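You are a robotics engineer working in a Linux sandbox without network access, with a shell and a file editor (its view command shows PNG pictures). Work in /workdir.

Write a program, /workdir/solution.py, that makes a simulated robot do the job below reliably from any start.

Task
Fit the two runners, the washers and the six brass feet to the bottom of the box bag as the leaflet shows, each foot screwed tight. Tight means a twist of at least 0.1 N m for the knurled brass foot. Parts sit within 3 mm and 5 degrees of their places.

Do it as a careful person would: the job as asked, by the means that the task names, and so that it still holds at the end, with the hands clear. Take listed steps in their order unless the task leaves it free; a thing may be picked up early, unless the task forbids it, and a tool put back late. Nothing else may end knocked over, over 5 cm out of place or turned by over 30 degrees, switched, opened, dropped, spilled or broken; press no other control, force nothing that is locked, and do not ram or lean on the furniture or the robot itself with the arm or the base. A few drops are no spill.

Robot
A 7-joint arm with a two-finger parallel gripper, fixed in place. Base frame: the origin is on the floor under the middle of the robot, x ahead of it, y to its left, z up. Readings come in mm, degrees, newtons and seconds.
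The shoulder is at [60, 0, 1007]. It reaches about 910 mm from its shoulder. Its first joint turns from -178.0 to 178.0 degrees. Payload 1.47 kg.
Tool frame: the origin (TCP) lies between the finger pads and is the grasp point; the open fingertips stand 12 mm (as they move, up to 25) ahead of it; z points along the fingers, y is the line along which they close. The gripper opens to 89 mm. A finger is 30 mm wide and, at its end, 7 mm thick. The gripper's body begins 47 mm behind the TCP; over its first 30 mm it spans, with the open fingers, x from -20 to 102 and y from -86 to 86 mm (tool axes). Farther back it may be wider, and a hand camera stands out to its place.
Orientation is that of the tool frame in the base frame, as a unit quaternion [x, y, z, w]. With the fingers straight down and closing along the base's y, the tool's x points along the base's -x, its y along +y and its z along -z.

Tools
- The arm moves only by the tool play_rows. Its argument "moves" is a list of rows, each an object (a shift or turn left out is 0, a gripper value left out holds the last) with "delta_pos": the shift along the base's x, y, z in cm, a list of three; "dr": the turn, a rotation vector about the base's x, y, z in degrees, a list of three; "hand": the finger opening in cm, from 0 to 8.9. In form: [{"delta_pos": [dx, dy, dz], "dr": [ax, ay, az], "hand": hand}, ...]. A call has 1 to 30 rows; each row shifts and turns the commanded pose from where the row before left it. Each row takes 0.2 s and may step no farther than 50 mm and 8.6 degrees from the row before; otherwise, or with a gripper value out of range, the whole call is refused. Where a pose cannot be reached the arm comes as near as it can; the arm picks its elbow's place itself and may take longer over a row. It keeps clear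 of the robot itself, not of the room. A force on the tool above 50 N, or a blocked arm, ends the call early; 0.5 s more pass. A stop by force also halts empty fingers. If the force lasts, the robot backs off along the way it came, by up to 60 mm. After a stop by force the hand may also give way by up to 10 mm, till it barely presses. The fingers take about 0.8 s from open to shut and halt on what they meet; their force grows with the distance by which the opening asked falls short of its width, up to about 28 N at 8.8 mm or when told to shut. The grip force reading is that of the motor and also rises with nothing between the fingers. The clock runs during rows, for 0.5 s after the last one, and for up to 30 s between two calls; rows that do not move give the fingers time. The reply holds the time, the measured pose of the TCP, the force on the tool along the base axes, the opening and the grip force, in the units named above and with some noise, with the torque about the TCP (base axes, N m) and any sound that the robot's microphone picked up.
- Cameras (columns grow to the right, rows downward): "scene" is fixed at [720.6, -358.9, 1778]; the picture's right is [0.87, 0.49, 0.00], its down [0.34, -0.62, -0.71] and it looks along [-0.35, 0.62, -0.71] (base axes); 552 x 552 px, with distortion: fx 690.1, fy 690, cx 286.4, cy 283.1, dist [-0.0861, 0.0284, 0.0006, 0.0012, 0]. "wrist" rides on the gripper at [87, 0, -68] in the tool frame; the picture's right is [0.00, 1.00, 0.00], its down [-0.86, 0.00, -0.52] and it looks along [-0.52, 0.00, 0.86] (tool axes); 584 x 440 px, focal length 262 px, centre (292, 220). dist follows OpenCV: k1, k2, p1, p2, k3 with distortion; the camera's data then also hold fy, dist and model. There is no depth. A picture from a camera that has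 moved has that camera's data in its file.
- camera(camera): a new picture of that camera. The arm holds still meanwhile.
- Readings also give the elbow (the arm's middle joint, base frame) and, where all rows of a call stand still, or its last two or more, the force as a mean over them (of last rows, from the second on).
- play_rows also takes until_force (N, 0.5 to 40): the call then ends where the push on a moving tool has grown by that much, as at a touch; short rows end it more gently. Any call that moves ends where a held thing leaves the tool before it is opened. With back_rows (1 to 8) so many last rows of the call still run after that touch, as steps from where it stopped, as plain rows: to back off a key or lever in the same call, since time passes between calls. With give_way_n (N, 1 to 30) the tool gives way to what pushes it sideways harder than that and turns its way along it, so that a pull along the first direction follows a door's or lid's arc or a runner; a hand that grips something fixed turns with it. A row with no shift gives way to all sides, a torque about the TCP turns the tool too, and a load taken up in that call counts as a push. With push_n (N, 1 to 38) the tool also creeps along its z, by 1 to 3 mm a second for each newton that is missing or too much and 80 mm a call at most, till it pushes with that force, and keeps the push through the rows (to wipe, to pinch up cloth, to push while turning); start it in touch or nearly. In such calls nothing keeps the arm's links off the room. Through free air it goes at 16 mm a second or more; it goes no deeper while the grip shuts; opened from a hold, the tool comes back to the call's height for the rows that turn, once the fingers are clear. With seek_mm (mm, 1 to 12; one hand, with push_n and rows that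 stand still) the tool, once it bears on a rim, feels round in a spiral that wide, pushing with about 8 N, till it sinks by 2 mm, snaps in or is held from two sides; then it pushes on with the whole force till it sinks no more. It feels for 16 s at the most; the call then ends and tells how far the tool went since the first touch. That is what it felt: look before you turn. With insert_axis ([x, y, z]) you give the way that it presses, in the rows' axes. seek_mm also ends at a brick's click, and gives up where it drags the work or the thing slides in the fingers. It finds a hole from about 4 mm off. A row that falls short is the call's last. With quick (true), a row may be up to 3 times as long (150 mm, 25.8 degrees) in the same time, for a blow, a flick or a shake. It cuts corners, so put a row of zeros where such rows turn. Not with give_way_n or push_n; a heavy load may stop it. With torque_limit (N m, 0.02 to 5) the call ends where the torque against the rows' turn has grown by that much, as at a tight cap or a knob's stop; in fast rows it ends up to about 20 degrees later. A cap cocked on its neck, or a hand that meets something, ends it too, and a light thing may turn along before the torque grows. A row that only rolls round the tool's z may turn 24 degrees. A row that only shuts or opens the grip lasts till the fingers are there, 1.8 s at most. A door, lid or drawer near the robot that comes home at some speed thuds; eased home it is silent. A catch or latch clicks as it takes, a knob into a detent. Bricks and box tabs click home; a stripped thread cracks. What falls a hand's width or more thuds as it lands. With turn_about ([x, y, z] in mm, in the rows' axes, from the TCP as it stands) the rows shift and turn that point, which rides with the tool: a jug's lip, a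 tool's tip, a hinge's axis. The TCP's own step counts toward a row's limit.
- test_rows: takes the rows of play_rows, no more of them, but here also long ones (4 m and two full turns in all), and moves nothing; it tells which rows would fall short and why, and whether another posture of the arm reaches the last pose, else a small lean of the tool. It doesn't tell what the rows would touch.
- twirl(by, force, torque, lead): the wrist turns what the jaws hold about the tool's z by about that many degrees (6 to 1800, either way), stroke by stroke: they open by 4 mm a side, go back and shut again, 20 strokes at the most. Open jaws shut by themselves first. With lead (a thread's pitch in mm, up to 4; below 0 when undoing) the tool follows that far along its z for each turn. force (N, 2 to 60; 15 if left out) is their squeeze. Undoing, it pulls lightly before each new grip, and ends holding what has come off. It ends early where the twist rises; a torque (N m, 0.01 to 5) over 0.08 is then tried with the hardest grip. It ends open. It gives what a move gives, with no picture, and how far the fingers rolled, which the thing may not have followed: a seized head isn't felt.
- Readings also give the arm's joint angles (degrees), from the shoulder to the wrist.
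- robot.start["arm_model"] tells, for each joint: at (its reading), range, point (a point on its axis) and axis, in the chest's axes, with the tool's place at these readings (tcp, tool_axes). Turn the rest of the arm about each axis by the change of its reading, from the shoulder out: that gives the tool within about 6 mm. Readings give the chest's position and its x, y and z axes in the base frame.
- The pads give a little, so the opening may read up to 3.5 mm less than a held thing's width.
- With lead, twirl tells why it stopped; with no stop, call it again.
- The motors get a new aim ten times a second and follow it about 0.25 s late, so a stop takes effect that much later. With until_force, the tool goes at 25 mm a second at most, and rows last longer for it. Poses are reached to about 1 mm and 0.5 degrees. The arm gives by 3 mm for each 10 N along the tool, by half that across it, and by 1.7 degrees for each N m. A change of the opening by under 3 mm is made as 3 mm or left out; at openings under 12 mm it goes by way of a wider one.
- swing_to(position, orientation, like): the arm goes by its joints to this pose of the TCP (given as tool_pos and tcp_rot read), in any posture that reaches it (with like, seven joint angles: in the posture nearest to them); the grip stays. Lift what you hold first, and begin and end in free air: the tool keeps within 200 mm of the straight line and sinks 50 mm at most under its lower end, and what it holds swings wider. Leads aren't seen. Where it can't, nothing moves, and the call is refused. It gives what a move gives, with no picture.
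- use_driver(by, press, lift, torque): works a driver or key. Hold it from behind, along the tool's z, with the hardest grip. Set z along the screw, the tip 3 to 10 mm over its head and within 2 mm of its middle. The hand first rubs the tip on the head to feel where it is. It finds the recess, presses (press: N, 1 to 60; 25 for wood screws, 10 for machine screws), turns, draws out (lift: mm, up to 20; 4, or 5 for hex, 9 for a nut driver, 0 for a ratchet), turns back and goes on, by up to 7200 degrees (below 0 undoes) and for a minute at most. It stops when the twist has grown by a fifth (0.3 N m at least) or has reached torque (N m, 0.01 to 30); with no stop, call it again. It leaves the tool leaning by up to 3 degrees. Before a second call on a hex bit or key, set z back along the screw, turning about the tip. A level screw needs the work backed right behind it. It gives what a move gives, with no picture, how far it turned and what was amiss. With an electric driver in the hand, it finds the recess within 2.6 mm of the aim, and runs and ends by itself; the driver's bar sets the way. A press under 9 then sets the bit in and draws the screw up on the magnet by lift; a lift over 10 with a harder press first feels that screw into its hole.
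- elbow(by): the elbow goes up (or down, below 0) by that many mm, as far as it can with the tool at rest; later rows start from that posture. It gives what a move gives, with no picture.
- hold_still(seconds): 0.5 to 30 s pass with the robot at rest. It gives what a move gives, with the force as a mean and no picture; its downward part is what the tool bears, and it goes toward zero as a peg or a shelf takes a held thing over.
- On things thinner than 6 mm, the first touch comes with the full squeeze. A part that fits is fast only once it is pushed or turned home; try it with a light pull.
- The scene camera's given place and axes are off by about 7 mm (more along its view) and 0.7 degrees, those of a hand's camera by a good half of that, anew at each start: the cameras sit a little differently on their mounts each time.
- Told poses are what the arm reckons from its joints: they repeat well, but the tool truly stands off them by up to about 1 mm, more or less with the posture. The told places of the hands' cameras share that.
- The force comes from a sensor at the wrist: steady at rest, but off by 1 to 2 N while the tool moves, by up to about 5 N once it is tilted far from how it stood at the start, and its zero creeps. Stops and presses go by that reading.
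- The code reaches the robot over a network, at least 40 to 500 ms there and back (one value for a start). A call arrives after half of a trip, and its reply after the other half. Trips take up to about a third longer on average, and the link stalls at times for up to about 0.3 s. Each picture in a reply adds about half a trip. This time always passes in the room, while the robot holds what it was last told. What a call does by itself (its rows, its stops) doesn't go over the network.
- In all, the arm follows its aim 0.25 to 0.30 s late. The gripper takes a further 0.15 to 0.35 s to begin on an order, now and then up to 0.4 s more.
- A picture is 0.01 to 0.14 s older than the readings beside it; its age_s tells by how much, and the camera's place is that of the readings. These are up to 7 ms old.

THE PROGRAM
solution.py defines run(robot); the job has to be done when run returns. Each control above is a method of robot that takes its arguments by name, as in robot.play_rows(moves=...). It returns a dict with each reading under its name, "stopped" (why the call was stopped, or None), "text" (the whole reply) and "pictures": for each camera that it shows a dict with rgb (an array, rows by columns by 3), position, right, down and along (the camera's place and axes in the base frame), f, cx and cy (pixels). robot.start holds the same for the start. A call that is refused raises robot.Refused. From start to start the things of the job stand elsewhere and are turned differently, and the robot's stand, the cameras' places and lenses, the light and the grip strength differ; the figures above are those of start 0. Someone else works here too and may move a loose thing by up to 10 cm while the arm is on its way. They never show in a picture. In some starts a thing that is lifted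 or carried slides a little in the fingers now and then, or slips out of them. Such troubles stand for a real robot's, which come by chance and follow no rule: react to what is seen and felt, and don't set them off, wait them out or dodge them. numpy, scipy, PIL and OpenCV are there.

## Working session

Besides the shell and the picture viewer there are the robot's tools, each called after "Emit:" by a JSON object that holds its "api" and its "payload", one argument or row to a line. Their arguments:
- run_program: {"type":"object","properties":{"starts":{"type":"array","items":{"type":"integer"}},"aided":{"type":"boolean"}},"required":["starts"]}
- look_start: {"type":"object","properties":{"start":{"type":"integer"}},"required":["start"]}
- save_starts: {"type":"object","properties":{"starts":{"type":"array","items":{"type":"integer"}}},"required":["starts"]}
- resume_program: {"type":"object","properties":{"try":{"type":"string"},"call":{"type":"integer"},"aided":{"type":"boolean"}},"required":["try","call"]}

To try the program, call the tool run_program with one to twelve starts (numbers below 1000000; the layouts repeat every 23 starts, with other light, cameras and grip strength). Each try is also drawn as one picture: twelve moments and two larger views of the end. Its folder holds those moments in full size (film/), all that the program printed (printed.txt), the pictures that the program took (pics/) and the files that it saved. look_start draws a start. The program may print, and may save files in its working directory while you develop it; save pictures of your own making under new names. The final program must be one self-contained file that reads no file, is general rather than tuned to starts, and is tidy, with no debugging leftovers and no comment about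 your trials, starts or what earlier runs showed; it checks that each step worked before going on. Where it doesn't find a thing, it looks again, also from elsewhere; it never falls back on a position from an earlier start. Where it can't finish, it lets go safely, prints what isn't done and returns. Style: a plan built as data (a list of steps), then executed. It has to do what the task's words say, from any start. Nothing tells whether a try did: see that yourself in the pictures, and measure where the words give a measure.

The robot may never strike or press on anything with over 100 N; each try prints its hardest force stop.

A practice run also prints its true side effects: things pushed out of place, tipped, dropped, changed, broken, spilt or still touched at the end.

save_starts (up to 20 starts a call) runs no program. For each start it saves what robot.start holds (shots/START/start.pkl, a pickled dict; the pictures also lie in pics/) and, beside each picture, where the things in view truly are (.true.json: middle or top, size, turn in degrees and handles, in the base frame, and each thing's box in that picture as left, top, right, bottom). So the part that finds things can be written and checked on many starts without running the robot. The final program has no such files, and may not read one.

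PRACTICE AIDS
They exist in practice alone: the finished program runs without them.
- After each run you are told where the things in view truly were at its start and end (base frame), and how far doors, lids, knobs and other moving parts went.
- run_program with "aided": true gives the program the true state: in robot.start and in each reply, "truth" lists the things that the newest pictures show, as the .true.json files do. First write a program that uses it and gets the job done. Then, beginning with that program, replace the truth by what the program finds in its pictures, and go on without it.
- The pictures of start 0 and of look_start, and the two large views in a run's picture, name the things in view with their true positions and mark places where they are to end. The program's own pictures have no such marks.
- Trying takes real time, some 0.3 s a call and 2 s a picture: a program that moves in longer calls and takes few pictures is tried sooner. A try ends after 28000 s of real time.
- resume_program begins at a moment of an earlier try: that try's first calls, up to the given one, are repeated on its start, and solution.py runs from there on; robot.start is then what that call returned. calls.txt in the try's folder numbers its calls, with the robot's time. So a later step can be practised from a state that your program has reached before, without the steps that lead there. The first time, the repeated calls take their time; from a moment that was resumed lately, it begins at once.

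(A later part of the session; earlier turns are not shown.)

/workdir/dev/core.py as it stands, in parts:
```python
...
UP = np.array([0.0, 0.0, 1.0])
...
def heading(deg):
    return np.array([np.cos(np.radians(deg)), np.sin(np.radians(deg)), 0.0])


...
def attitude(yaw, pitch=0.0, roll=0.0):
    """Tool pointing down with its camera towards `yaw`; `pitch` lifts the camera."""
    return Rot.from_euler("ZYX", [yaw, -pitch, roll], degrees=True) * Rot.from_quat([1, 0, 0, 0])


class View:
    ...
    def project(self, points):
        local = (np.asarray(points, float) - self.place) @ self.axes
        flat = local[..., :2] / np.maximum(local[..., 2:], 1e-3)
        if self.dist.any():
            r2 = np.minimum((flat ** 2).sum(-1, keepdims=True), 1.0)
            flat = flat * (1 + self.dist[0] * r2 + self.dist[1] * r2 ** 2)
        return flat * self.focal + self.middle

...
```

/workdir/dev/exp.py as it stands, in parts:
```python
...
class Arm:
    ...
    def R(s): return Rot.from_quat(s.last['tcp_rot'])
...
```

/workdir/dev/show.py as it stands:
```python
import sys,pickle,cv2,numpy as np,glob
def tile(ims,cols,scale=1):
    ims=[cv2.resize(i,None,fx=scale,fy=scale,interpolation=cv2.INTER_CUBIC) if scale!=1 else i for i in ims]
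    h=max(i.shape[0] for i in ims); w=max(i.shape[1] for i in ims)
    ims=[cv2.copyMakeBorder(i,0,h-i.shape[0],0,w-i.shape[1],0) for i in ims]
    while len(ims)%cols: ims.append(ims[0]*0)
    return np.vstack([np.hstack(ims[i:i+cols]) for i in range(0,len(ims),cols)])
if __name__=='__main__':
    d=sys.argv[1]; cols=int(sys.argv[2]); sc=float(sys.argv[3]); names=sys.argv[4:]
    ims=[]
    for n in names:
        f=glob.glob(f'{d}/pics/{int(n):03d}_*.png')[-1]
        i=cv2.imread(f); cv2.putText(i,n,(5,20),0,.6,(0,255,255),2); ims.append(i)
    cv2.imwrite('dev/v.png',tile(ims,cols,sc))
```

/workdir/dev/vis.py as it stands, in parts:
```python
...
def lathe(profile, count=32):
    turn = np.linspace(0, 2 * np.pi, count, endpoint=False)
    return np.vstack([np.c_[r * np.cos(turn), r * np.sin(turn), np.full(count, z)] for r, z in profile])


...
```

```bash
cd /workdir; cat solution.py | tail -n 150; cat dev/t3.py
```

```text
    return Rot.from_euler("ZYX", [yaw, -pitch, roll], degrees=True) * Rot.from_quat([1, 0, 0, 0])


class View:
    def __init__(self, picture, mount=np.zeros(6)):
        self.rgb = np.asarray(picture["rgb"])
        self.told = (np.array(picture["position"], float),
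                     np.column_stack([picture[k] for k in ("right", "down", "along")]))
        self.focal = np.array([picture["f"], picture.get("fy", picture["f"])])
        self.middle = np.array([picture["cx"], picture["cy"]])
        self.dist = np.array(picture.get("dist", np.zeros(5)), float)
        self.remount(mount)

    def remount(self, mount):
        place, axes = self.told
        self.place = place + axes @ mount[:3]
        self.axes = axes @ Rot.from_rotvec(mount[3:], degrees=True).as_matrix()

    def project(self, points):
        local = (np.asarray(points, float) - self.place) @ self.axes
        flat = local[..., :2] / np.maximum(local[..., 2:], 1e-3)
        if self.dist.any():
            r2 = np.minimum((flat ** 2).sum(-1, keepdims=True), 1.0)
            flat = flat * (1 + self.dist[0] * r2 + self.dist[1] * r2 ** 2)
        return flat * self.focal + self.middle

    def on_level(self, pixels, z):
        pixels = np.asarray(pixels, float)
        flat = ((pixels - self.middle) / self.focal).reshape(-1, 1, 2)
        flat = cv2.undistortPoints(flat, np.eye(3), self.dist).reshape(pixels.shape)
        rays = np.concatenate([flat, np.ones_like(flat[..., :1])], -1) @ self.axes.T
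        return self.place + rays * (z - self.place[2]) / np.minimum(rays[..., 2:], -1e-3)

    def sample(self, image, points, outside=0):
        pixels = np.clip(self.project(points), -9999, 9999).astype(np.float32)
        return cv2.remap(image, pixels[..., 0], pixels[..., 1], cv2.INTER_LINEAR, borderValue=outside)


class Chain:
    def __init__(self, start):
        model = start["arm_model"]
        self.at = np.array(model["at"], float)
        self.low, self.high = np.array(model["range"], float).T
        chest, axes = np.array(start["chest position"]), np.array(start["chest axes"])
        self.points = chest + np.array(model["point"]) @ axes
        self.axes = unit(np.array(model["axis"]) @ axes)
        self.tcp = chest + np.array(model["tcp"]) @ axes
        self.tool = (np.array(model["tool_axes"]) @ axes).T
        self.shoulder = self.points[1]

    def forward(self, joints):
        turns = Rot.from_rotvec(self.axes * (joints - self.at)[:, None], degrees=True).as_matrix()
        turn, shift, points, axes = np.eye(3), np.zeros(3), [], []
        for point, axis, own in zip(self.points, self.axes, turns):
            points.append(turn @ point + shift)
            axes.append(turn @ axis)
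            turn = turn @ own
            shift = points[-1] - turn @ point
        return turn @ self.tcp + shift, turn @ self.tool, np.array(points), np.array(axes)

    def solve(self, place, turn, joints=None, margin=4.0):
        azimuth = bearing(place - self.shoulder)
        if joints is None:
            joints = np.array([azimuth, 20, 0, 90, 0, 60, wrap(azimuth - bearing(turn.apply([1, 0, 0])) - bearing(turn.apply([0, 1, 0])) * 0)])
        goal = turn.as_matrix()
        for _ in range(60):
            tcp, tool, points, axes = self.forward(joints)
            error = np.r_[place - tcp, 200 * cv2.Rodrigues(goal @ tool.T)[0].ravel()]
            if np.abs(error).max() < 0.3:
                return joints
            slope = np.vstack([np.cross(axes, tcp - points).T, 200 * axes.T]) * [1, 1, 0.3, 1, 1, 1, 1]
            step = np.degrees(slope.T @ np.linalg.solve(slope @ slope.T + 30 * np.eye(6), error)) * [1, 1, 0.3, 1, 1, 1, 1]
            joints = np.clip(joints + step * min(1, 20 / np.abs(step).max()), self.low + margin, self.high - margin)
        return None

import pickle
class Arm:
    def __init__(s,robot):
        s.r=robot; s.last=robot.start; s.log=[]; s.sync(); s.mount=np.zeros(6)
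        s.chain=Chain(robot.start) if 'arm_model' in robot.start else None
    def sync(s): s.cp,s.cR=s.p,s.R
    @property
    def p(s): return np.array(s.last['tool_pos'],float)
    @property
    def R(s): return Rot.from_quat(s.last['tcp_rot'])
    def P(s,tag):
        l=s.last; extra=[x for x in l['text'].split('\n') if x.split(':')[0] not in ('t','tool_pos','tcp_rot','ft_force','wrist_torque','grip_width','finger_force','joint angles','elbow','chest position','chest axes',"joints allow a turn about the tool's z of")]
        print(tag,l['t'],l['tool_pos'],'F',l['ft_force'],'T',l['wrist_torque'],'g',l['grip_width'],l['finger_force'],'J7',l['joint angles'][6],extra)
    def call(s,name,show=False,**k):
        r=getattr(s.r,name)(**k)
        if 'tool_pos' in r: s.last=r
        if show or r['stopped']: s.P(name)
        if name not in('play_rows','camera','hold_still') or r['stopped'] or 'push_n' in k: s.sync()
        return r
    def go(s,p,R=None,hand=None,step=40,turn=8,still=2,**k):
        R=s.cR if R is None else R; p=np.array(p,float)
        d=p-s.cp; rv=(R*s.cR.inv()).as_rotvec(degrees=True)
        n=max(1,int(np.ceil(np.linalg.norm(d)/step)),int(np.ceil(np.linalg.norm(rv)/turn)))
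        row={'delta_pos':(d/n/10).tolist(),'dr':(rv/n).tolist()}
        if hand is not None: row['hand']=hand/10
        rows=[row]*n+[{}]*still; s.cp,s.cR=p,R
        for i in range(0,len(rows),30):
            r=s.call('play_rows',moves=rows[i:i+30],**k)
            if r['stopped']: break
        return r
    def grip(s,w,show=True): return s.call('play_rows',show=show,moves=[{'hand':w/10},{},{}])
    def swing(s,p,R):
        p=np.array(p,float); q=s.chain.solve(p,R)
        if q is None: print('no ik',p); return False
        s.call('swing_to',position=p.tolist(),orientation=R.as_quat().tolist(),like=q.tolist()); s.call('hold_still',seconds=.5); s.cp,s.cR=p,R
        return True
    def pic(s,tag,cam='wrist'):
        r=s.call('camera',camera=cam)
        s.log.append((tag,dict(r)))
        return View(r['pictures'][cam],s.mount if cam=='wrist' else np.zeros(6))
    def save(s):
        pickle.dump(s.log,open('log.pkl','wb'))
def bag_blob(v):
    f=cv2.GaussianBlur(v.rgb,(0,0),1).astype(np.float32)+4
    R,G,B=f.transpose(2,0,1); u=np.log(R/G); w=np.log(G/B)
    m=((u>0.2)&(w<0.35*u)).astype(np.uint8)*255
    gx,gy=np.meshgrid(np.arange(-300,1000,2.),np.arange(-700,1000,2.),indexing='ij')
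    o=v.sample(m,np.dstack([gx,gy,gx*0+861]))>128
    o=ndimage.binary_opening(o,np.ones((9,9)))
    l,n=ndimage.label(o); a=np.bincount(l.ravel())[1:]*4; i=a.argmax()
    return a[i],np.c_[gx[l==i+1],gy[l==i+1]]
def run(robot):
    a=Arm(robot)
    try:
        area,pts=max((bag_blob(View(p)) for p in robot.start['pictures'].values()),key=lambda x:x[0])
        c=np.r_[pts.mean(0),0]; az=bearing(c-a.chain.shoulder)
        a.swing(c-heading(az)*70+UP*1120,attitude(az,31))
        v=a.pic('first'); area,pts=bag_blob(v)
        (x,y),(w,h),ang=cv2.minAreaRect(pts.astype(np.float32))
        f=ang+(90 if w>h else 0); f=az+((f-az+90)%180-90); c=np.array([x,y,0]); a.log.append(('frame',(c,f)))
        F,L=heading(f),heading(f+90)
        for fx,fy in [(-170,0),(-170,190),(70,190),(120,0),(70,-250),(-170,-250)]:
            p=c+F*(fx-40)+L*fy+UP*1060
            while a.chain.solve(p,attitude(f,31)) is None: p-=F*20
            a.go(p,attitude(f,31)); a.pic('survey')
        a.go(c-F*100+UP*1060)
        a.go(c-F*100+UP*950,attitude(f,0))
        for yaw,p in [(-90,c),(0,c-F*60),(90,c)]:
            a.go(p+UP*930,attitude(f+yaw,0)); a.pic('bag')
        a.go(c-F*30+UP*930,attitude(f,31)); a.pic('bag')
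        if abs(c[0]-452)<15 and abs(c[1]-175)<15:
            a.go(c-F*100+UP*1000,attitude(f,0))
            for yaw in range(-135,136,45):
                a.go(c-F*100+UP*1000,attitude(f+yaw,0),hand=30); a.pic('hand','scene')
    finally: a.save()
exec(open('dev/t2.py').read().split('for run,c,f')[0])
for run,c,f in(('006_start17',(408.5,516.5),45),('006_start2',(655,176),0)):
    log=pickle.load(open(f'runs/{run}/log.pkl','rb'))
    views=[View(r['pictures']['wrist']) for t,r in log if t in('bag','survey')]
    def score(v):
        R,G,B=v.rgb.astype(np.float32).transpose(2,0,1)
        return G-1.25*B-6
    def shape(p): return lathe([(p[0],0),(p[0],p[1]),(p[2],p[3])])
    G=np.array([(a,b,0) for a in(-37,37) for b in(-85,0,85)])
    def studs(x): return x[6:9]+Rot.from_euler('z',x[9],degrees=True).apply(G)
    x=np.r_[np.zeros(6),c,862,f,2.5,17,1,19,0.4]
    for it,slack in enumerate((18,5)):
        obs=[]
        for v in views:
            v.remount(x[:6]); sc=score(v)
            for i in range(6):
                e=v.project(shape(x[10:14])+studs(x)[i])
                if e.min()<3 or e[:,0].max()>581 or e[:,1].max()>437: continue
                b=blob(sc,e,slack)
                if b is not None: obs.append((v,i,b))
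        def res(x):
            for v in views: v.remount(x[:6])
            sh=shape(x[10:14]); S=studs(x)
            return np.concatenate([extent(v.project(sh+S[i]))+x[14]-b for v,i,b in obs])
        r=least_squares(res,x,loss='cauchy',f_scale=.4); x=r.x
    print(len(obs),x,np.sqrt((r.fun**2).mean()),np.median(abs(r.fun)))
mount=x[:6]
log=pickle.load(open(f'runs/003_start2/log.pkl','rb')); V={t:View(r['pictures']['wrist'],mount) for t,r in log}
# runner holes
ax=heading(-103)
for k in(-85,0,85):
    x0=np.r_[np.array([453,206,763])+ax*k,3]
    obs=[]
    for t in('runner','runner2','over'):
        v=V[t]; R,G,B=v.rgb.astype(np.float32).transpose(2,0,1)
        b=blob(40-(R-B),v.project(lathe([(3,0)])+x0[:3]),5)
        if b is not None: obs.append((v,b))
    r=least_squares(lambda x:np.concatenate([extent(v.project(lathe([(x[3],0)])+x[:3]))-b for v,b in obs]),x0); print(len(obs),r.x,r.fun.std())
x0=np.r_[549,-20,756,12,4]; obs=[]
for t in('washer','bag0low','bag0','over'):
    v=V[t]; R,G,B=v.rgb.astype(np.float32).transpose(2,0,1)
    b=blob(18-(R-B),v.project(lathe([(12,0),(12,4)])+x0[:3]),5)
    if b is not None: obs.append((v,b))
r=least_squares(lambda x:np.concatenate([extent(v.project(lathe([(x[3],0),(x[3],x[4])])+x[:3]))-b for v,b in obs]),x0); print(len(obs),r.x,r.fun.std())
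for P in([481,-102,740],[533,52,740]):
  x0=np.r_[P,9,10,8,12.5,4,13.5]; obs=[]
  sh=lambda x:lathe([(x[3],0),(x[3],x[4]),(x[5],x[6]),(x[7],x[8])])+x[:3]
  for v in list(V.values())+views:
    e=v.project(sh(x0))
    if e.min()<3 or e[:,0].max()>581 or e[:,1].max()>437: continue
    b=blob(score(v)-5,e,5)
    if b is not None: obs.append((v,b))
  r=least_squares(lambda x:np.concatenate([extent(v.project(sh(x)))-b for v,b in obs]),x0,loss='cauchy',f_scale=.5); print(len(obs),r.x,r.fun.std())
```

View /workdir/start0/pics/000_scene.png

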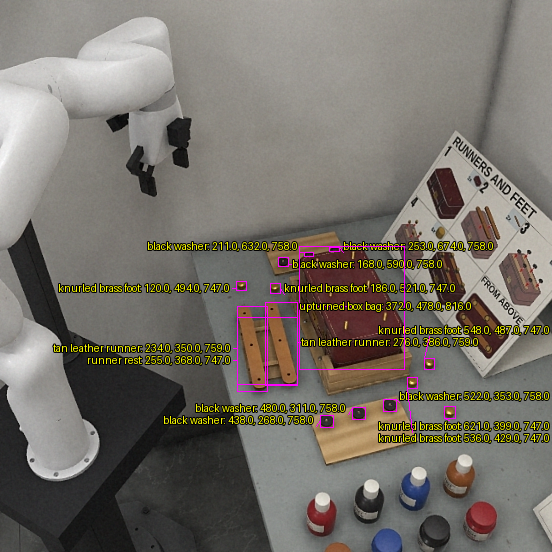

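```bash
cd /workdir; ls runs/013_start17 2>/dev/null; ls runs/013_start20/pics; python3 dev/show.py runs/013_start20 3 0.9 2 3 4 5 6 7 8 9 11; cat dev/t2.py | head -20
```

```text
000_scene.json
000_scene.png
000_wrist.json
000_wrist.png
003_wrist.json
003_wrist.png
006_wrist.json
006_wrist.png
008_wrist.json
008_wrist.png
011_wrist.json
011_wrist.png
013_wrist.json
013_wrist.png
016_wrist.json
016_wrist.png
018_wrist.json
018_wrist.png
024_wrist.json
024_wrist.png
026_wrist.json
026_wrist.png
029_wrist.json
029_wrist.png
031_wrist.json
031_wrist.png
import sys; sys.path.insert(0,'dev')
exec(open('dev/core.py').read()); exec(open('dev/vis.py').read())
import pickle,json
from show import tile
np.set_printoptions(linewidth=200,suppress=True,precision=2)
for run,c,f in(('006_start2',(655,176),0),('006_start17',(408.5,516.5),45)):
    log=pickle.load(open(f'runs/{run}/log.pkl','rb'))
    views=[View(r['pictures']['wrist']) for t,r in log if t in('bag','survey')]
    def score(v):
        R,G,B=v.rgb.astype(np.float32).transpose(2,0,1)
        return G-1.25*B-6
    def shape(h,r=2.5): return lathe([(r,0)]+[(r*np.cos(a),h-r+r*np.sin(a)) for a in np.linspace(0,np.pi/2,6)])
    S=np.array([np.r_[c,861]+heading(f)*a+heading(f+90)*b for a in(-37,37) for b in(-85,0,85)])
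    x=np.r_[np.zeros(6),S.ravel(),20,0]
    for it,slack in enumerate((18,5,4)):
        obs=[];crops=[]
        for v in views:
            v.remount(x[:6]); sc=score(v)
            for i in range(6):
                e=v.project(shape(x[24])+x[6+3*i:9+3*i])Traceback (most recent call last):
  File "/workdir/dev/show.py", line 12, in <module>
    f=glob.glob(f'{d}/pics/{int(n):03d}_*.png')[-1]
      ~~~~~~~~~~~~~~~~~~~~~~~~~~~~~~~~~~~~~~~~~^^^^
IndexError: list index out of range
```

View /workdir/dev/v.png

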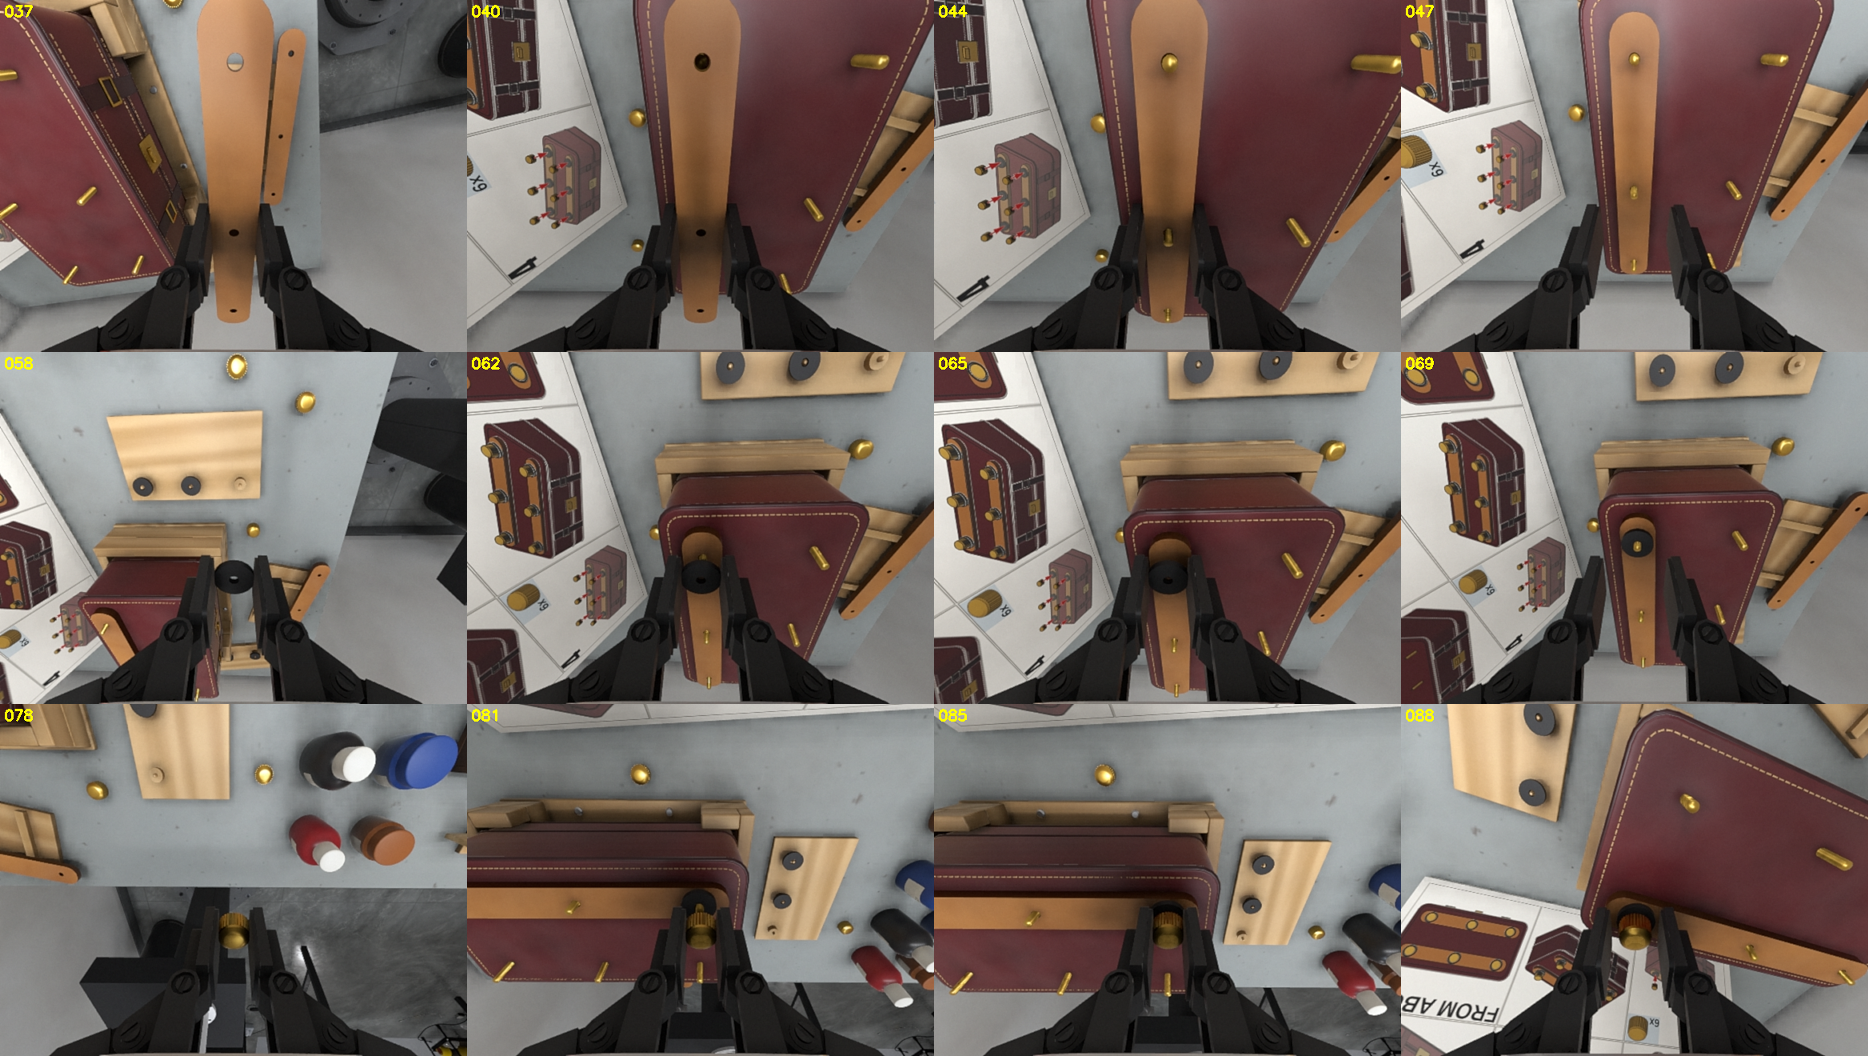

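```bash
cd /workdir; python3 dev/show.py runs/013_start20 3 1 3 6 8 11 13 16 18 24 26; python3 - <<'E'
import pickle,json
log=pickle.load(open('runs/013_start20/log.pkl','rb'))
print(json.dumps(log[0][1]['truth'])[:3000])
E
```

```text
[{"name": "tan leather runner", "centre": [179.0, 319.0, 759.0], "size": [210.0, 26.0, 8.0], "yaw": -48.0, "tilt": 0, "foot_top_z": [755.0, 763.0]}, {"name": "tan leather runner", "centre": [221.0, 356.0, 759.0], "size": [210.0, 26.0, 8.0], "yaw": -48.0, "tilt": 0, "foot_top_z": [755.0, 763.0]}, {"name": "black washer", "centre": [114.0, 601.0, 758.0], "size": [24.0, 24.0, 4.0], "yaw": -49.0, "tilt": 0, "foot_top_z": [756.0, 760.0]}, {"name": "black washer", "centre": [159.0, 641.0, 758.0], "size": [24.0, 24.0, 4.0], "yaw": -49.0, "tilt": 0, "foot_top_z": [756.0, 760.0]}, {"name": "black washer", "centre": [205.0, 680.0, 758.0], "size": [24.0, 24.0, 4.0], "yaw": -49.0, "tilt": 0, "foot_top_z": [756.0, 760.0]}, {"name": "black washer", "centre": [414.0, 311.0, 758.0], "size": [24.0, 24.0, 4.0], "yaw": -44.0, "tilt": 0, "foot_top_z": [756.0, 760.0]}, {"name": "black washer", "centre": [456.0, 355.0, 758.0], "size": [24.0, 24.0, 4.0], "yaw": -44.0, "tilt": 0, "foot_top_z": [756.0, 760.0]}, {"name": "black washer", "centre": [497.0, 398.0, 758.0], "size": [24.0, 24.0, 4.0], "yaw": -44.0, "tilt": 0, "foot_top_z": [756.0, 760.0]}, {"name": "knurled brass foot", "centre": [80.0, 435.0, 747.0], "size": [18.0, 18.0, 14.0], "yaw": -5.0, "tilt": 0, "foot_top_z": [740.0, 753.0]}, {"name": "knurled brass foot", "centre": [160.0, 721.0, 755.0], "size": [18.0, 18.0, 14.0], "yaw": -93.0, "tilt": 0, "foot_top_z": [748.0, 761.0]}, {"name": "knurled brass foot", "centre": [125.0, 523.0, 747.0], "size": [18.0, 18.0, 14.0], "yaw": 76.0, "tilt": 0, "foot_top_z":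 [740.0, 753.0]}, {"name": "knurled brass foot", "centre": [573.0, 306.0, 747.0], "size": [18.0, 18.0, 14.0], "yaw": -175.0, "tilt": 0, "foot_top_z": [740.0, 753.0]}, {"name": "knurled brass foot", "centre": [428.0, 230.0, 747.0], "size": [18.0, 18.0, 14.0], "yaw": 99.0, "tilt": 180, "foot_top_z": [740.0, 754.0]}, {"name": "knurled brass foot", "centre": [351.0, 292.0, 747.0], "size": [18.0, 18.0, 14.0], "yaw": -76.0, "tilt": 0, "foot_top_z": [740.0, 753.0]}, {"name": "upturned box bag", "centre": [301.0, 478.0, 816.0], "size": [236.0, 138.0, 131.0], "yaw": -45.0, "tilt": 0, "foot_top_z": [750.0, 881.0]}, {"name": "runner rest", "centre": [200.0, 337.0, 747.0], "size": [150.0, 90.0, 15.0], "yaw": -48.0, "tilt": 0, "foot_top_z": [740.0, 755.0]}]
```

View /workdir/dev/v.png

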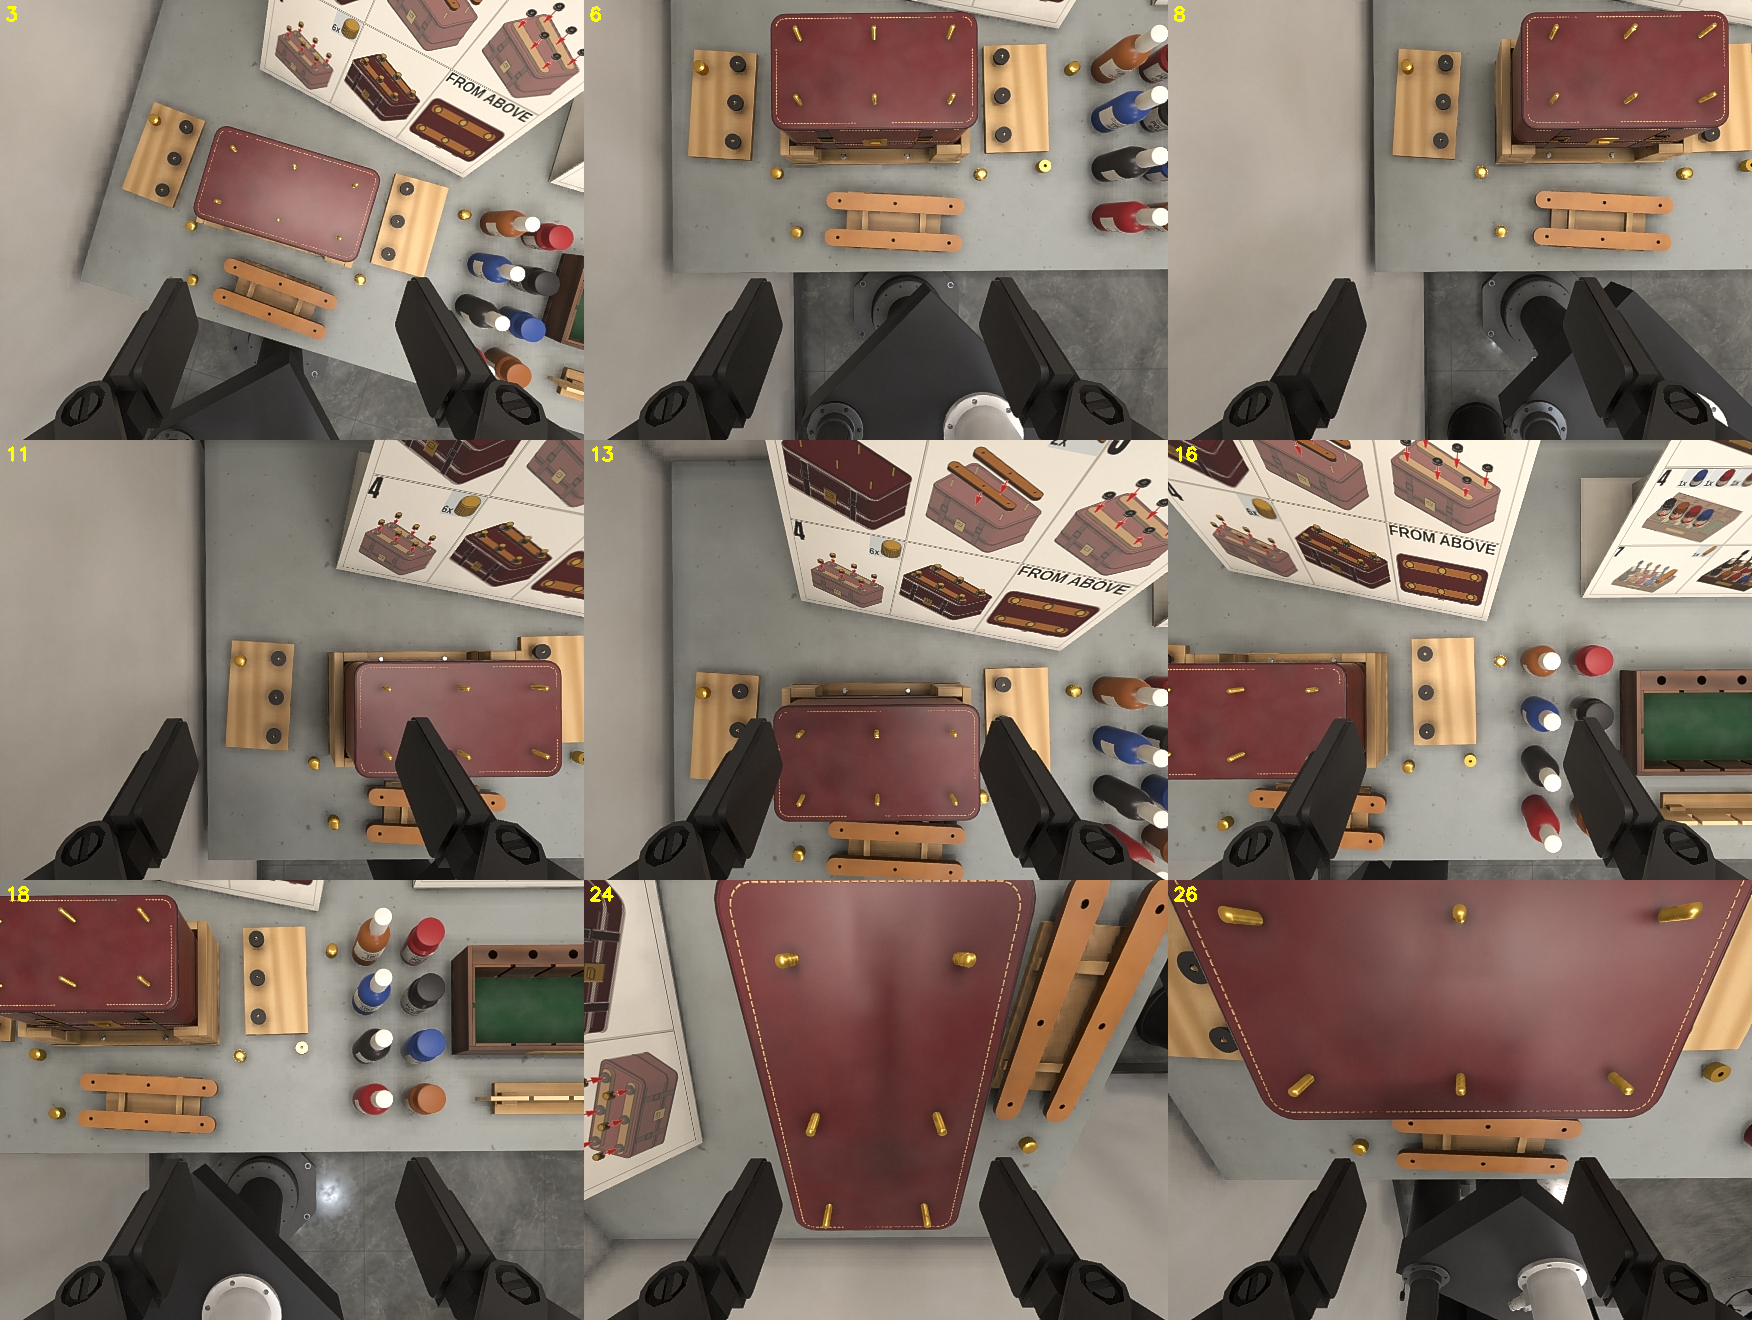

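```bash
cd /workdir; cat > dev/t4.py <<'E'
import sys; sys.path.insert(0,'dev')
exec(open('dev/core.py').read()); exec(open('dev/vis.py').read())
import pickle,json
from show import tile
np.set_printoptions(linewidth=200,suppress=True,precision=1)
log=pickle.load(open('runs/013_start9/log.pkl','rb'))
ims=[]
for t,r in log:
    if t!='hand': continue
    v=View(r['pictures']['scene']); p=np.array(r['tool_pos']); R=Rot.from_quat(r['tcp_rot'])
    c=v.project(p+R.apply([0,0,-100])).astype(int)
    S=3; im=cv2.resize(v.rgb[:,:,::-1],None,fx=S,fy=S,interpolation=cv2.INTER_CUBIC)
    def line(a,b,col): 
        a,b=[tuple(((v.project(p+R.apply(x))+.5)*S).astype(int)) for x in(a,b)]; cv2.line(im,a,b,col,1)
    line([0,0,25],[0,0,-300],(0,0,255))
    for z in(-47,-100,-150,-200):
        line([0,0,z],[100,0,z],(0,255,0)); line([0,-50,z],[0,50,z],(255,0,0))
    im=cv2.copyMakeBorder(im,600,600,600,600,0); x,y=c*S+600
    ims.append(im[y-330:y+270,x-240:x+240]); print(c,v.place,p)
cv2.imwrite('dev/v.png',tile(ims,4))
E
python3 dev/t4.py
```

```text
Traceback (most recent call last):
  File "/workdir/dev/t4.py", line 10, in <module>
    v=View(r['pictures']['scene']); p=np.array(r['tool_pos']); R=Rot.from_quat(r['tcp_rot'])
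                                               ~^^^^^^^^^^^^
KeyError: 'tool_pos'
```

View /workdir/dev/v.png

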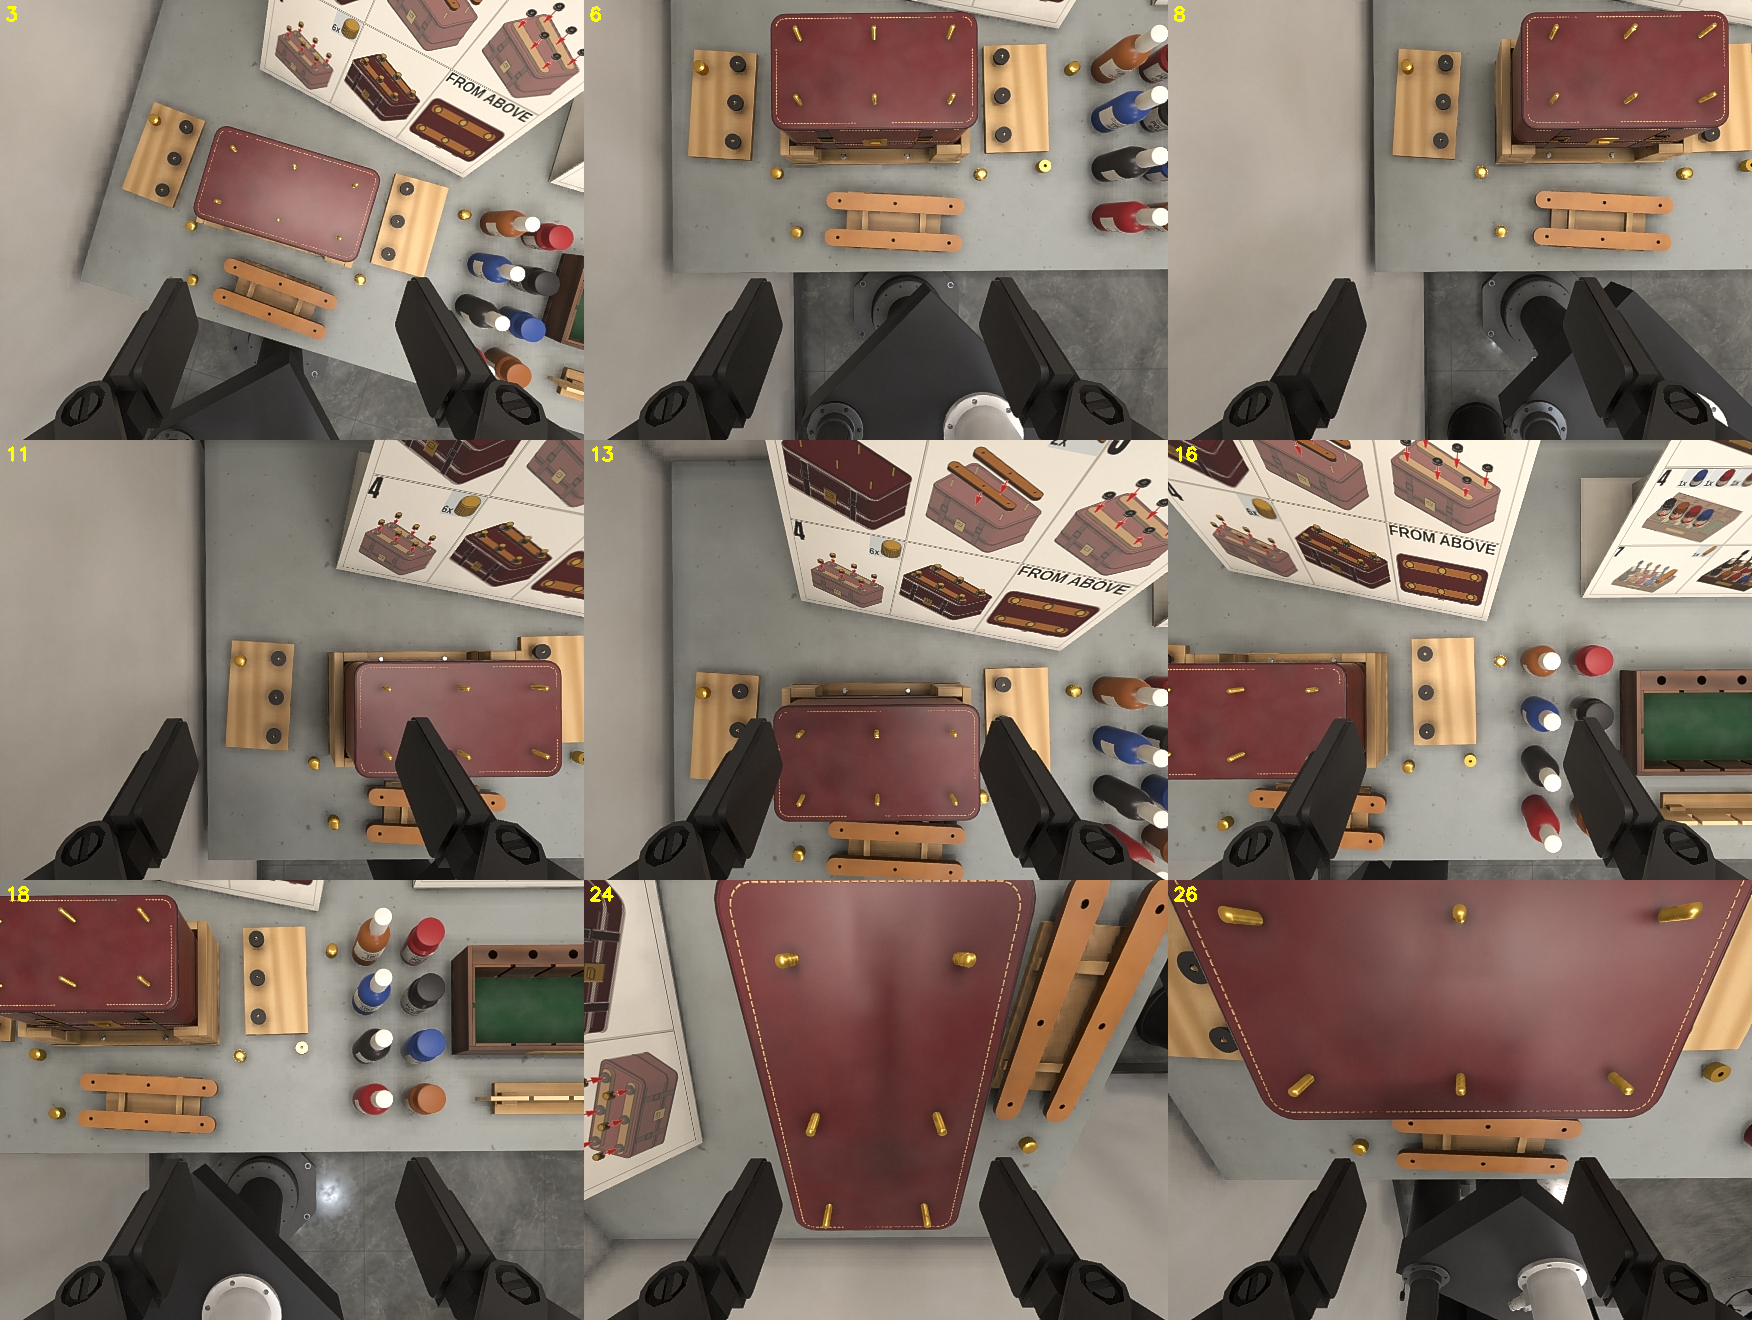

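```bash
cd /workdir; python3 - <<'E'
s=open('dev/t4.py').read()
s=s.replace("ims=[]","ims=[]; c0,f=dict(log)['frame']; yaws=iter(range(-135,136,45)); print([list(r.keys()) for t,r in log[-2:]],log[-1][1]['text'][:300]); print(log[0][1].keys())")
s=s.replace("p=np.array(r['tool_pos']); R=Rot.from_quat(r['tcp_rot'])","p=c0-heading(f)*100+UP*1000; R=attitude(f+next(yaws))")
open('dev/t4.py','w').write(s)
E
python3 dev/t4.py
```

```text
[['stopped', 'text', 'taken', 'truth', 'pictures'], ['stopped', 'text', 'taken', 'truth', 'pictures']] taken
dict_keys(['stopped', 'text', 'taken', 'truth', 'pictures'])
[243 150] [  17.4 -515.7 1451.8] [ 357.  172. 1000.]
[243 150] [  17.4 -515.7 1451.8] [ 357.  172. 1000.]
[243 150] [  17.4 -515.7 1451.8] [ 357.  172. 1000.]
[243 150] [  17.4 -515.7 1451.8] [ 357.  172. 1000.]
[243 150] [  17.4 -515.7 1451.8] [ 357.  172. 1000.]
[243 150] [  17.4 -515.7 1451.8] [ 357.  172. 1000.]
[243 150] [  17.4 -515.7 1451.8] [ 357.  172. 1000.]
```

View /workdir/dev/v.png

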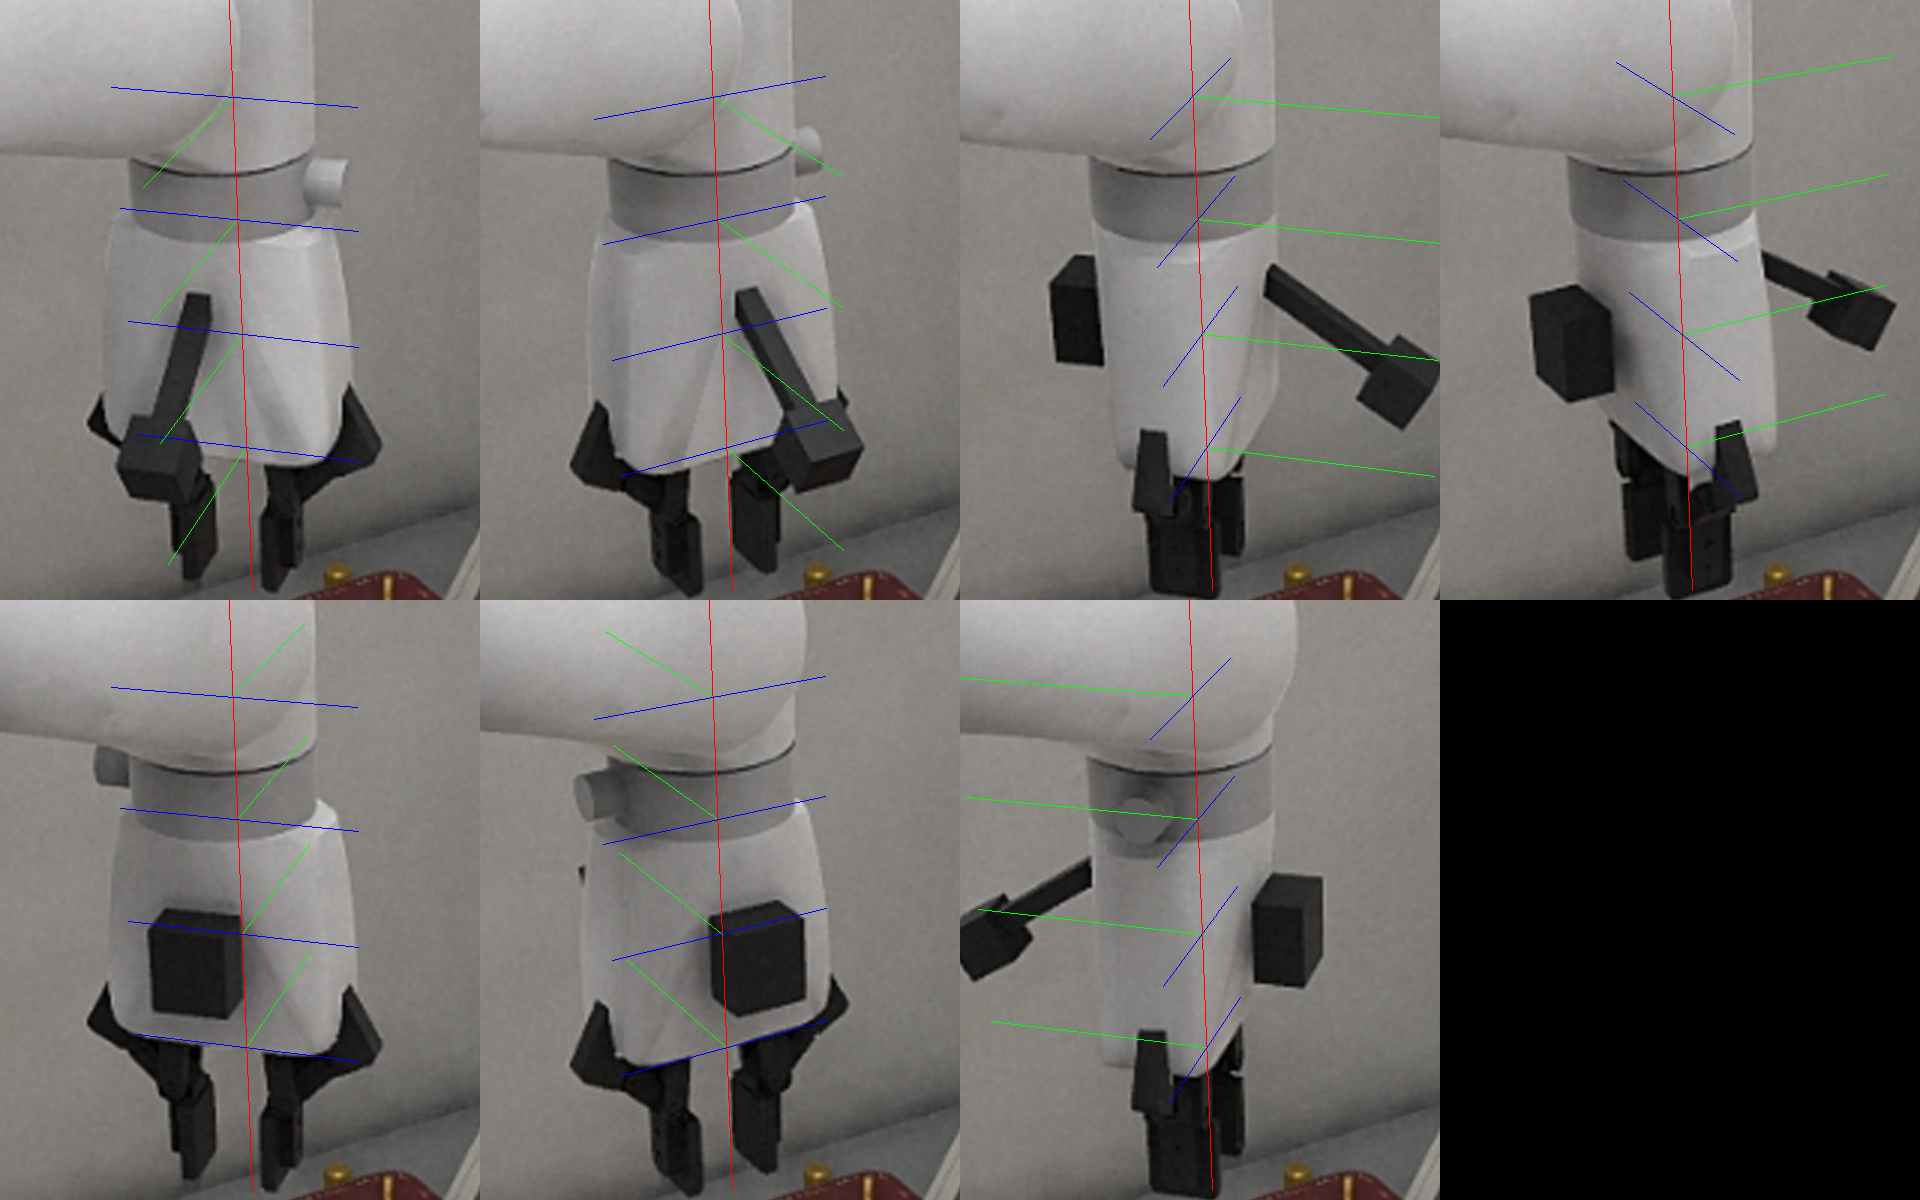

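```bash
cd /workdir; cat > dev/t4.py <<'E'
import sys; sys.path.insert(0,'dev')
exec(open('dev/core.py').read()); exec(open('dev/vis.py').read())
import pickle,json,itertools
from show import tile
np.set_printoptions(linewidth=200,suppress=True,precision=1)
log=pickle.load(open('runs/013_start9/log.pkl','rb'))
w=15
# slabs: two sections (z, x0,x1,y0,y1)
def sec(z,x0,x1,y0,y1): return [(x,y,z) for x in(x0,x1) for y in(y0,y1)]
parts=[]
for s in(1,-1):
    parts.append(sec(25,-15,15,s*w,s*(w+7))+sec(-22,-15,15,s*w,s*(w+17)))
    parts.append(sec(-22,-9,9,s*w,s*(w+20))+sec(-40,-9,9,s*w,s*(w+50))+sec(-72,-9,9,s*w,s*56))
parts.append(sec(-47,-18,18,-52,52)+sec(-100,-33,33,-54,54)+sec(-150,-38,38,-48,48))
parts.append(sec(-82,-58,-28,-19,19)+sec(-128,-58,-28,-19,19))
parts.append(sec(-61,74,98,-14,14)+sec(-76,72,108,-14,14)+sec(-98,80,104,-14,14))
parts.append(sec(-80,76,90,-6,6)+sec(-128,25,40,-6,6))
parts.append(lathe([(40,-150),(40,-270)]).tolist())
ims=[]; c0,f=dict(log)['frame']; yaws=iter(range(-135,136,45))
for t,r in log:
    if t!='hand': continue
    v=View(r['pictures']['scene'],np.array([0,0,0,.1,.42,0])); p=c0-heading(f)*100+UP*1000; R=attitude(f+next(yaws))
    c=v.project(p+R.apply([0,0,-100])).astype(int)
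    S=3; im=cv2.resize(v.rgb[:,:,::-1],None,fx=S,fy=S,interpolation=cv2.INTER_CUBIC)
    im=(255*(im/255.)**.6).astype(np.uint8)
    for k,q in enumerate(parts):
        h=cv2.convexHull(((v.project(p+R.apply(np.array(q,float)))+.5)*S).astype(np.int32)); cv2.polylines(im,[h],True,[(0,0,255),(0,200,0),(255,0,0)][k%3],1)
    im=cv2.copyMakeBorder(im,600,600,600,600,0); x,y=c*S+600
    ims.append(im[y-230:y+290,x-240:x+260])
cv2.imwrite('dev/v.png',tile([ims[i] for i in(0,2,4)],3))
E
python3 dev/t4.py
```

```text
(no output)
```

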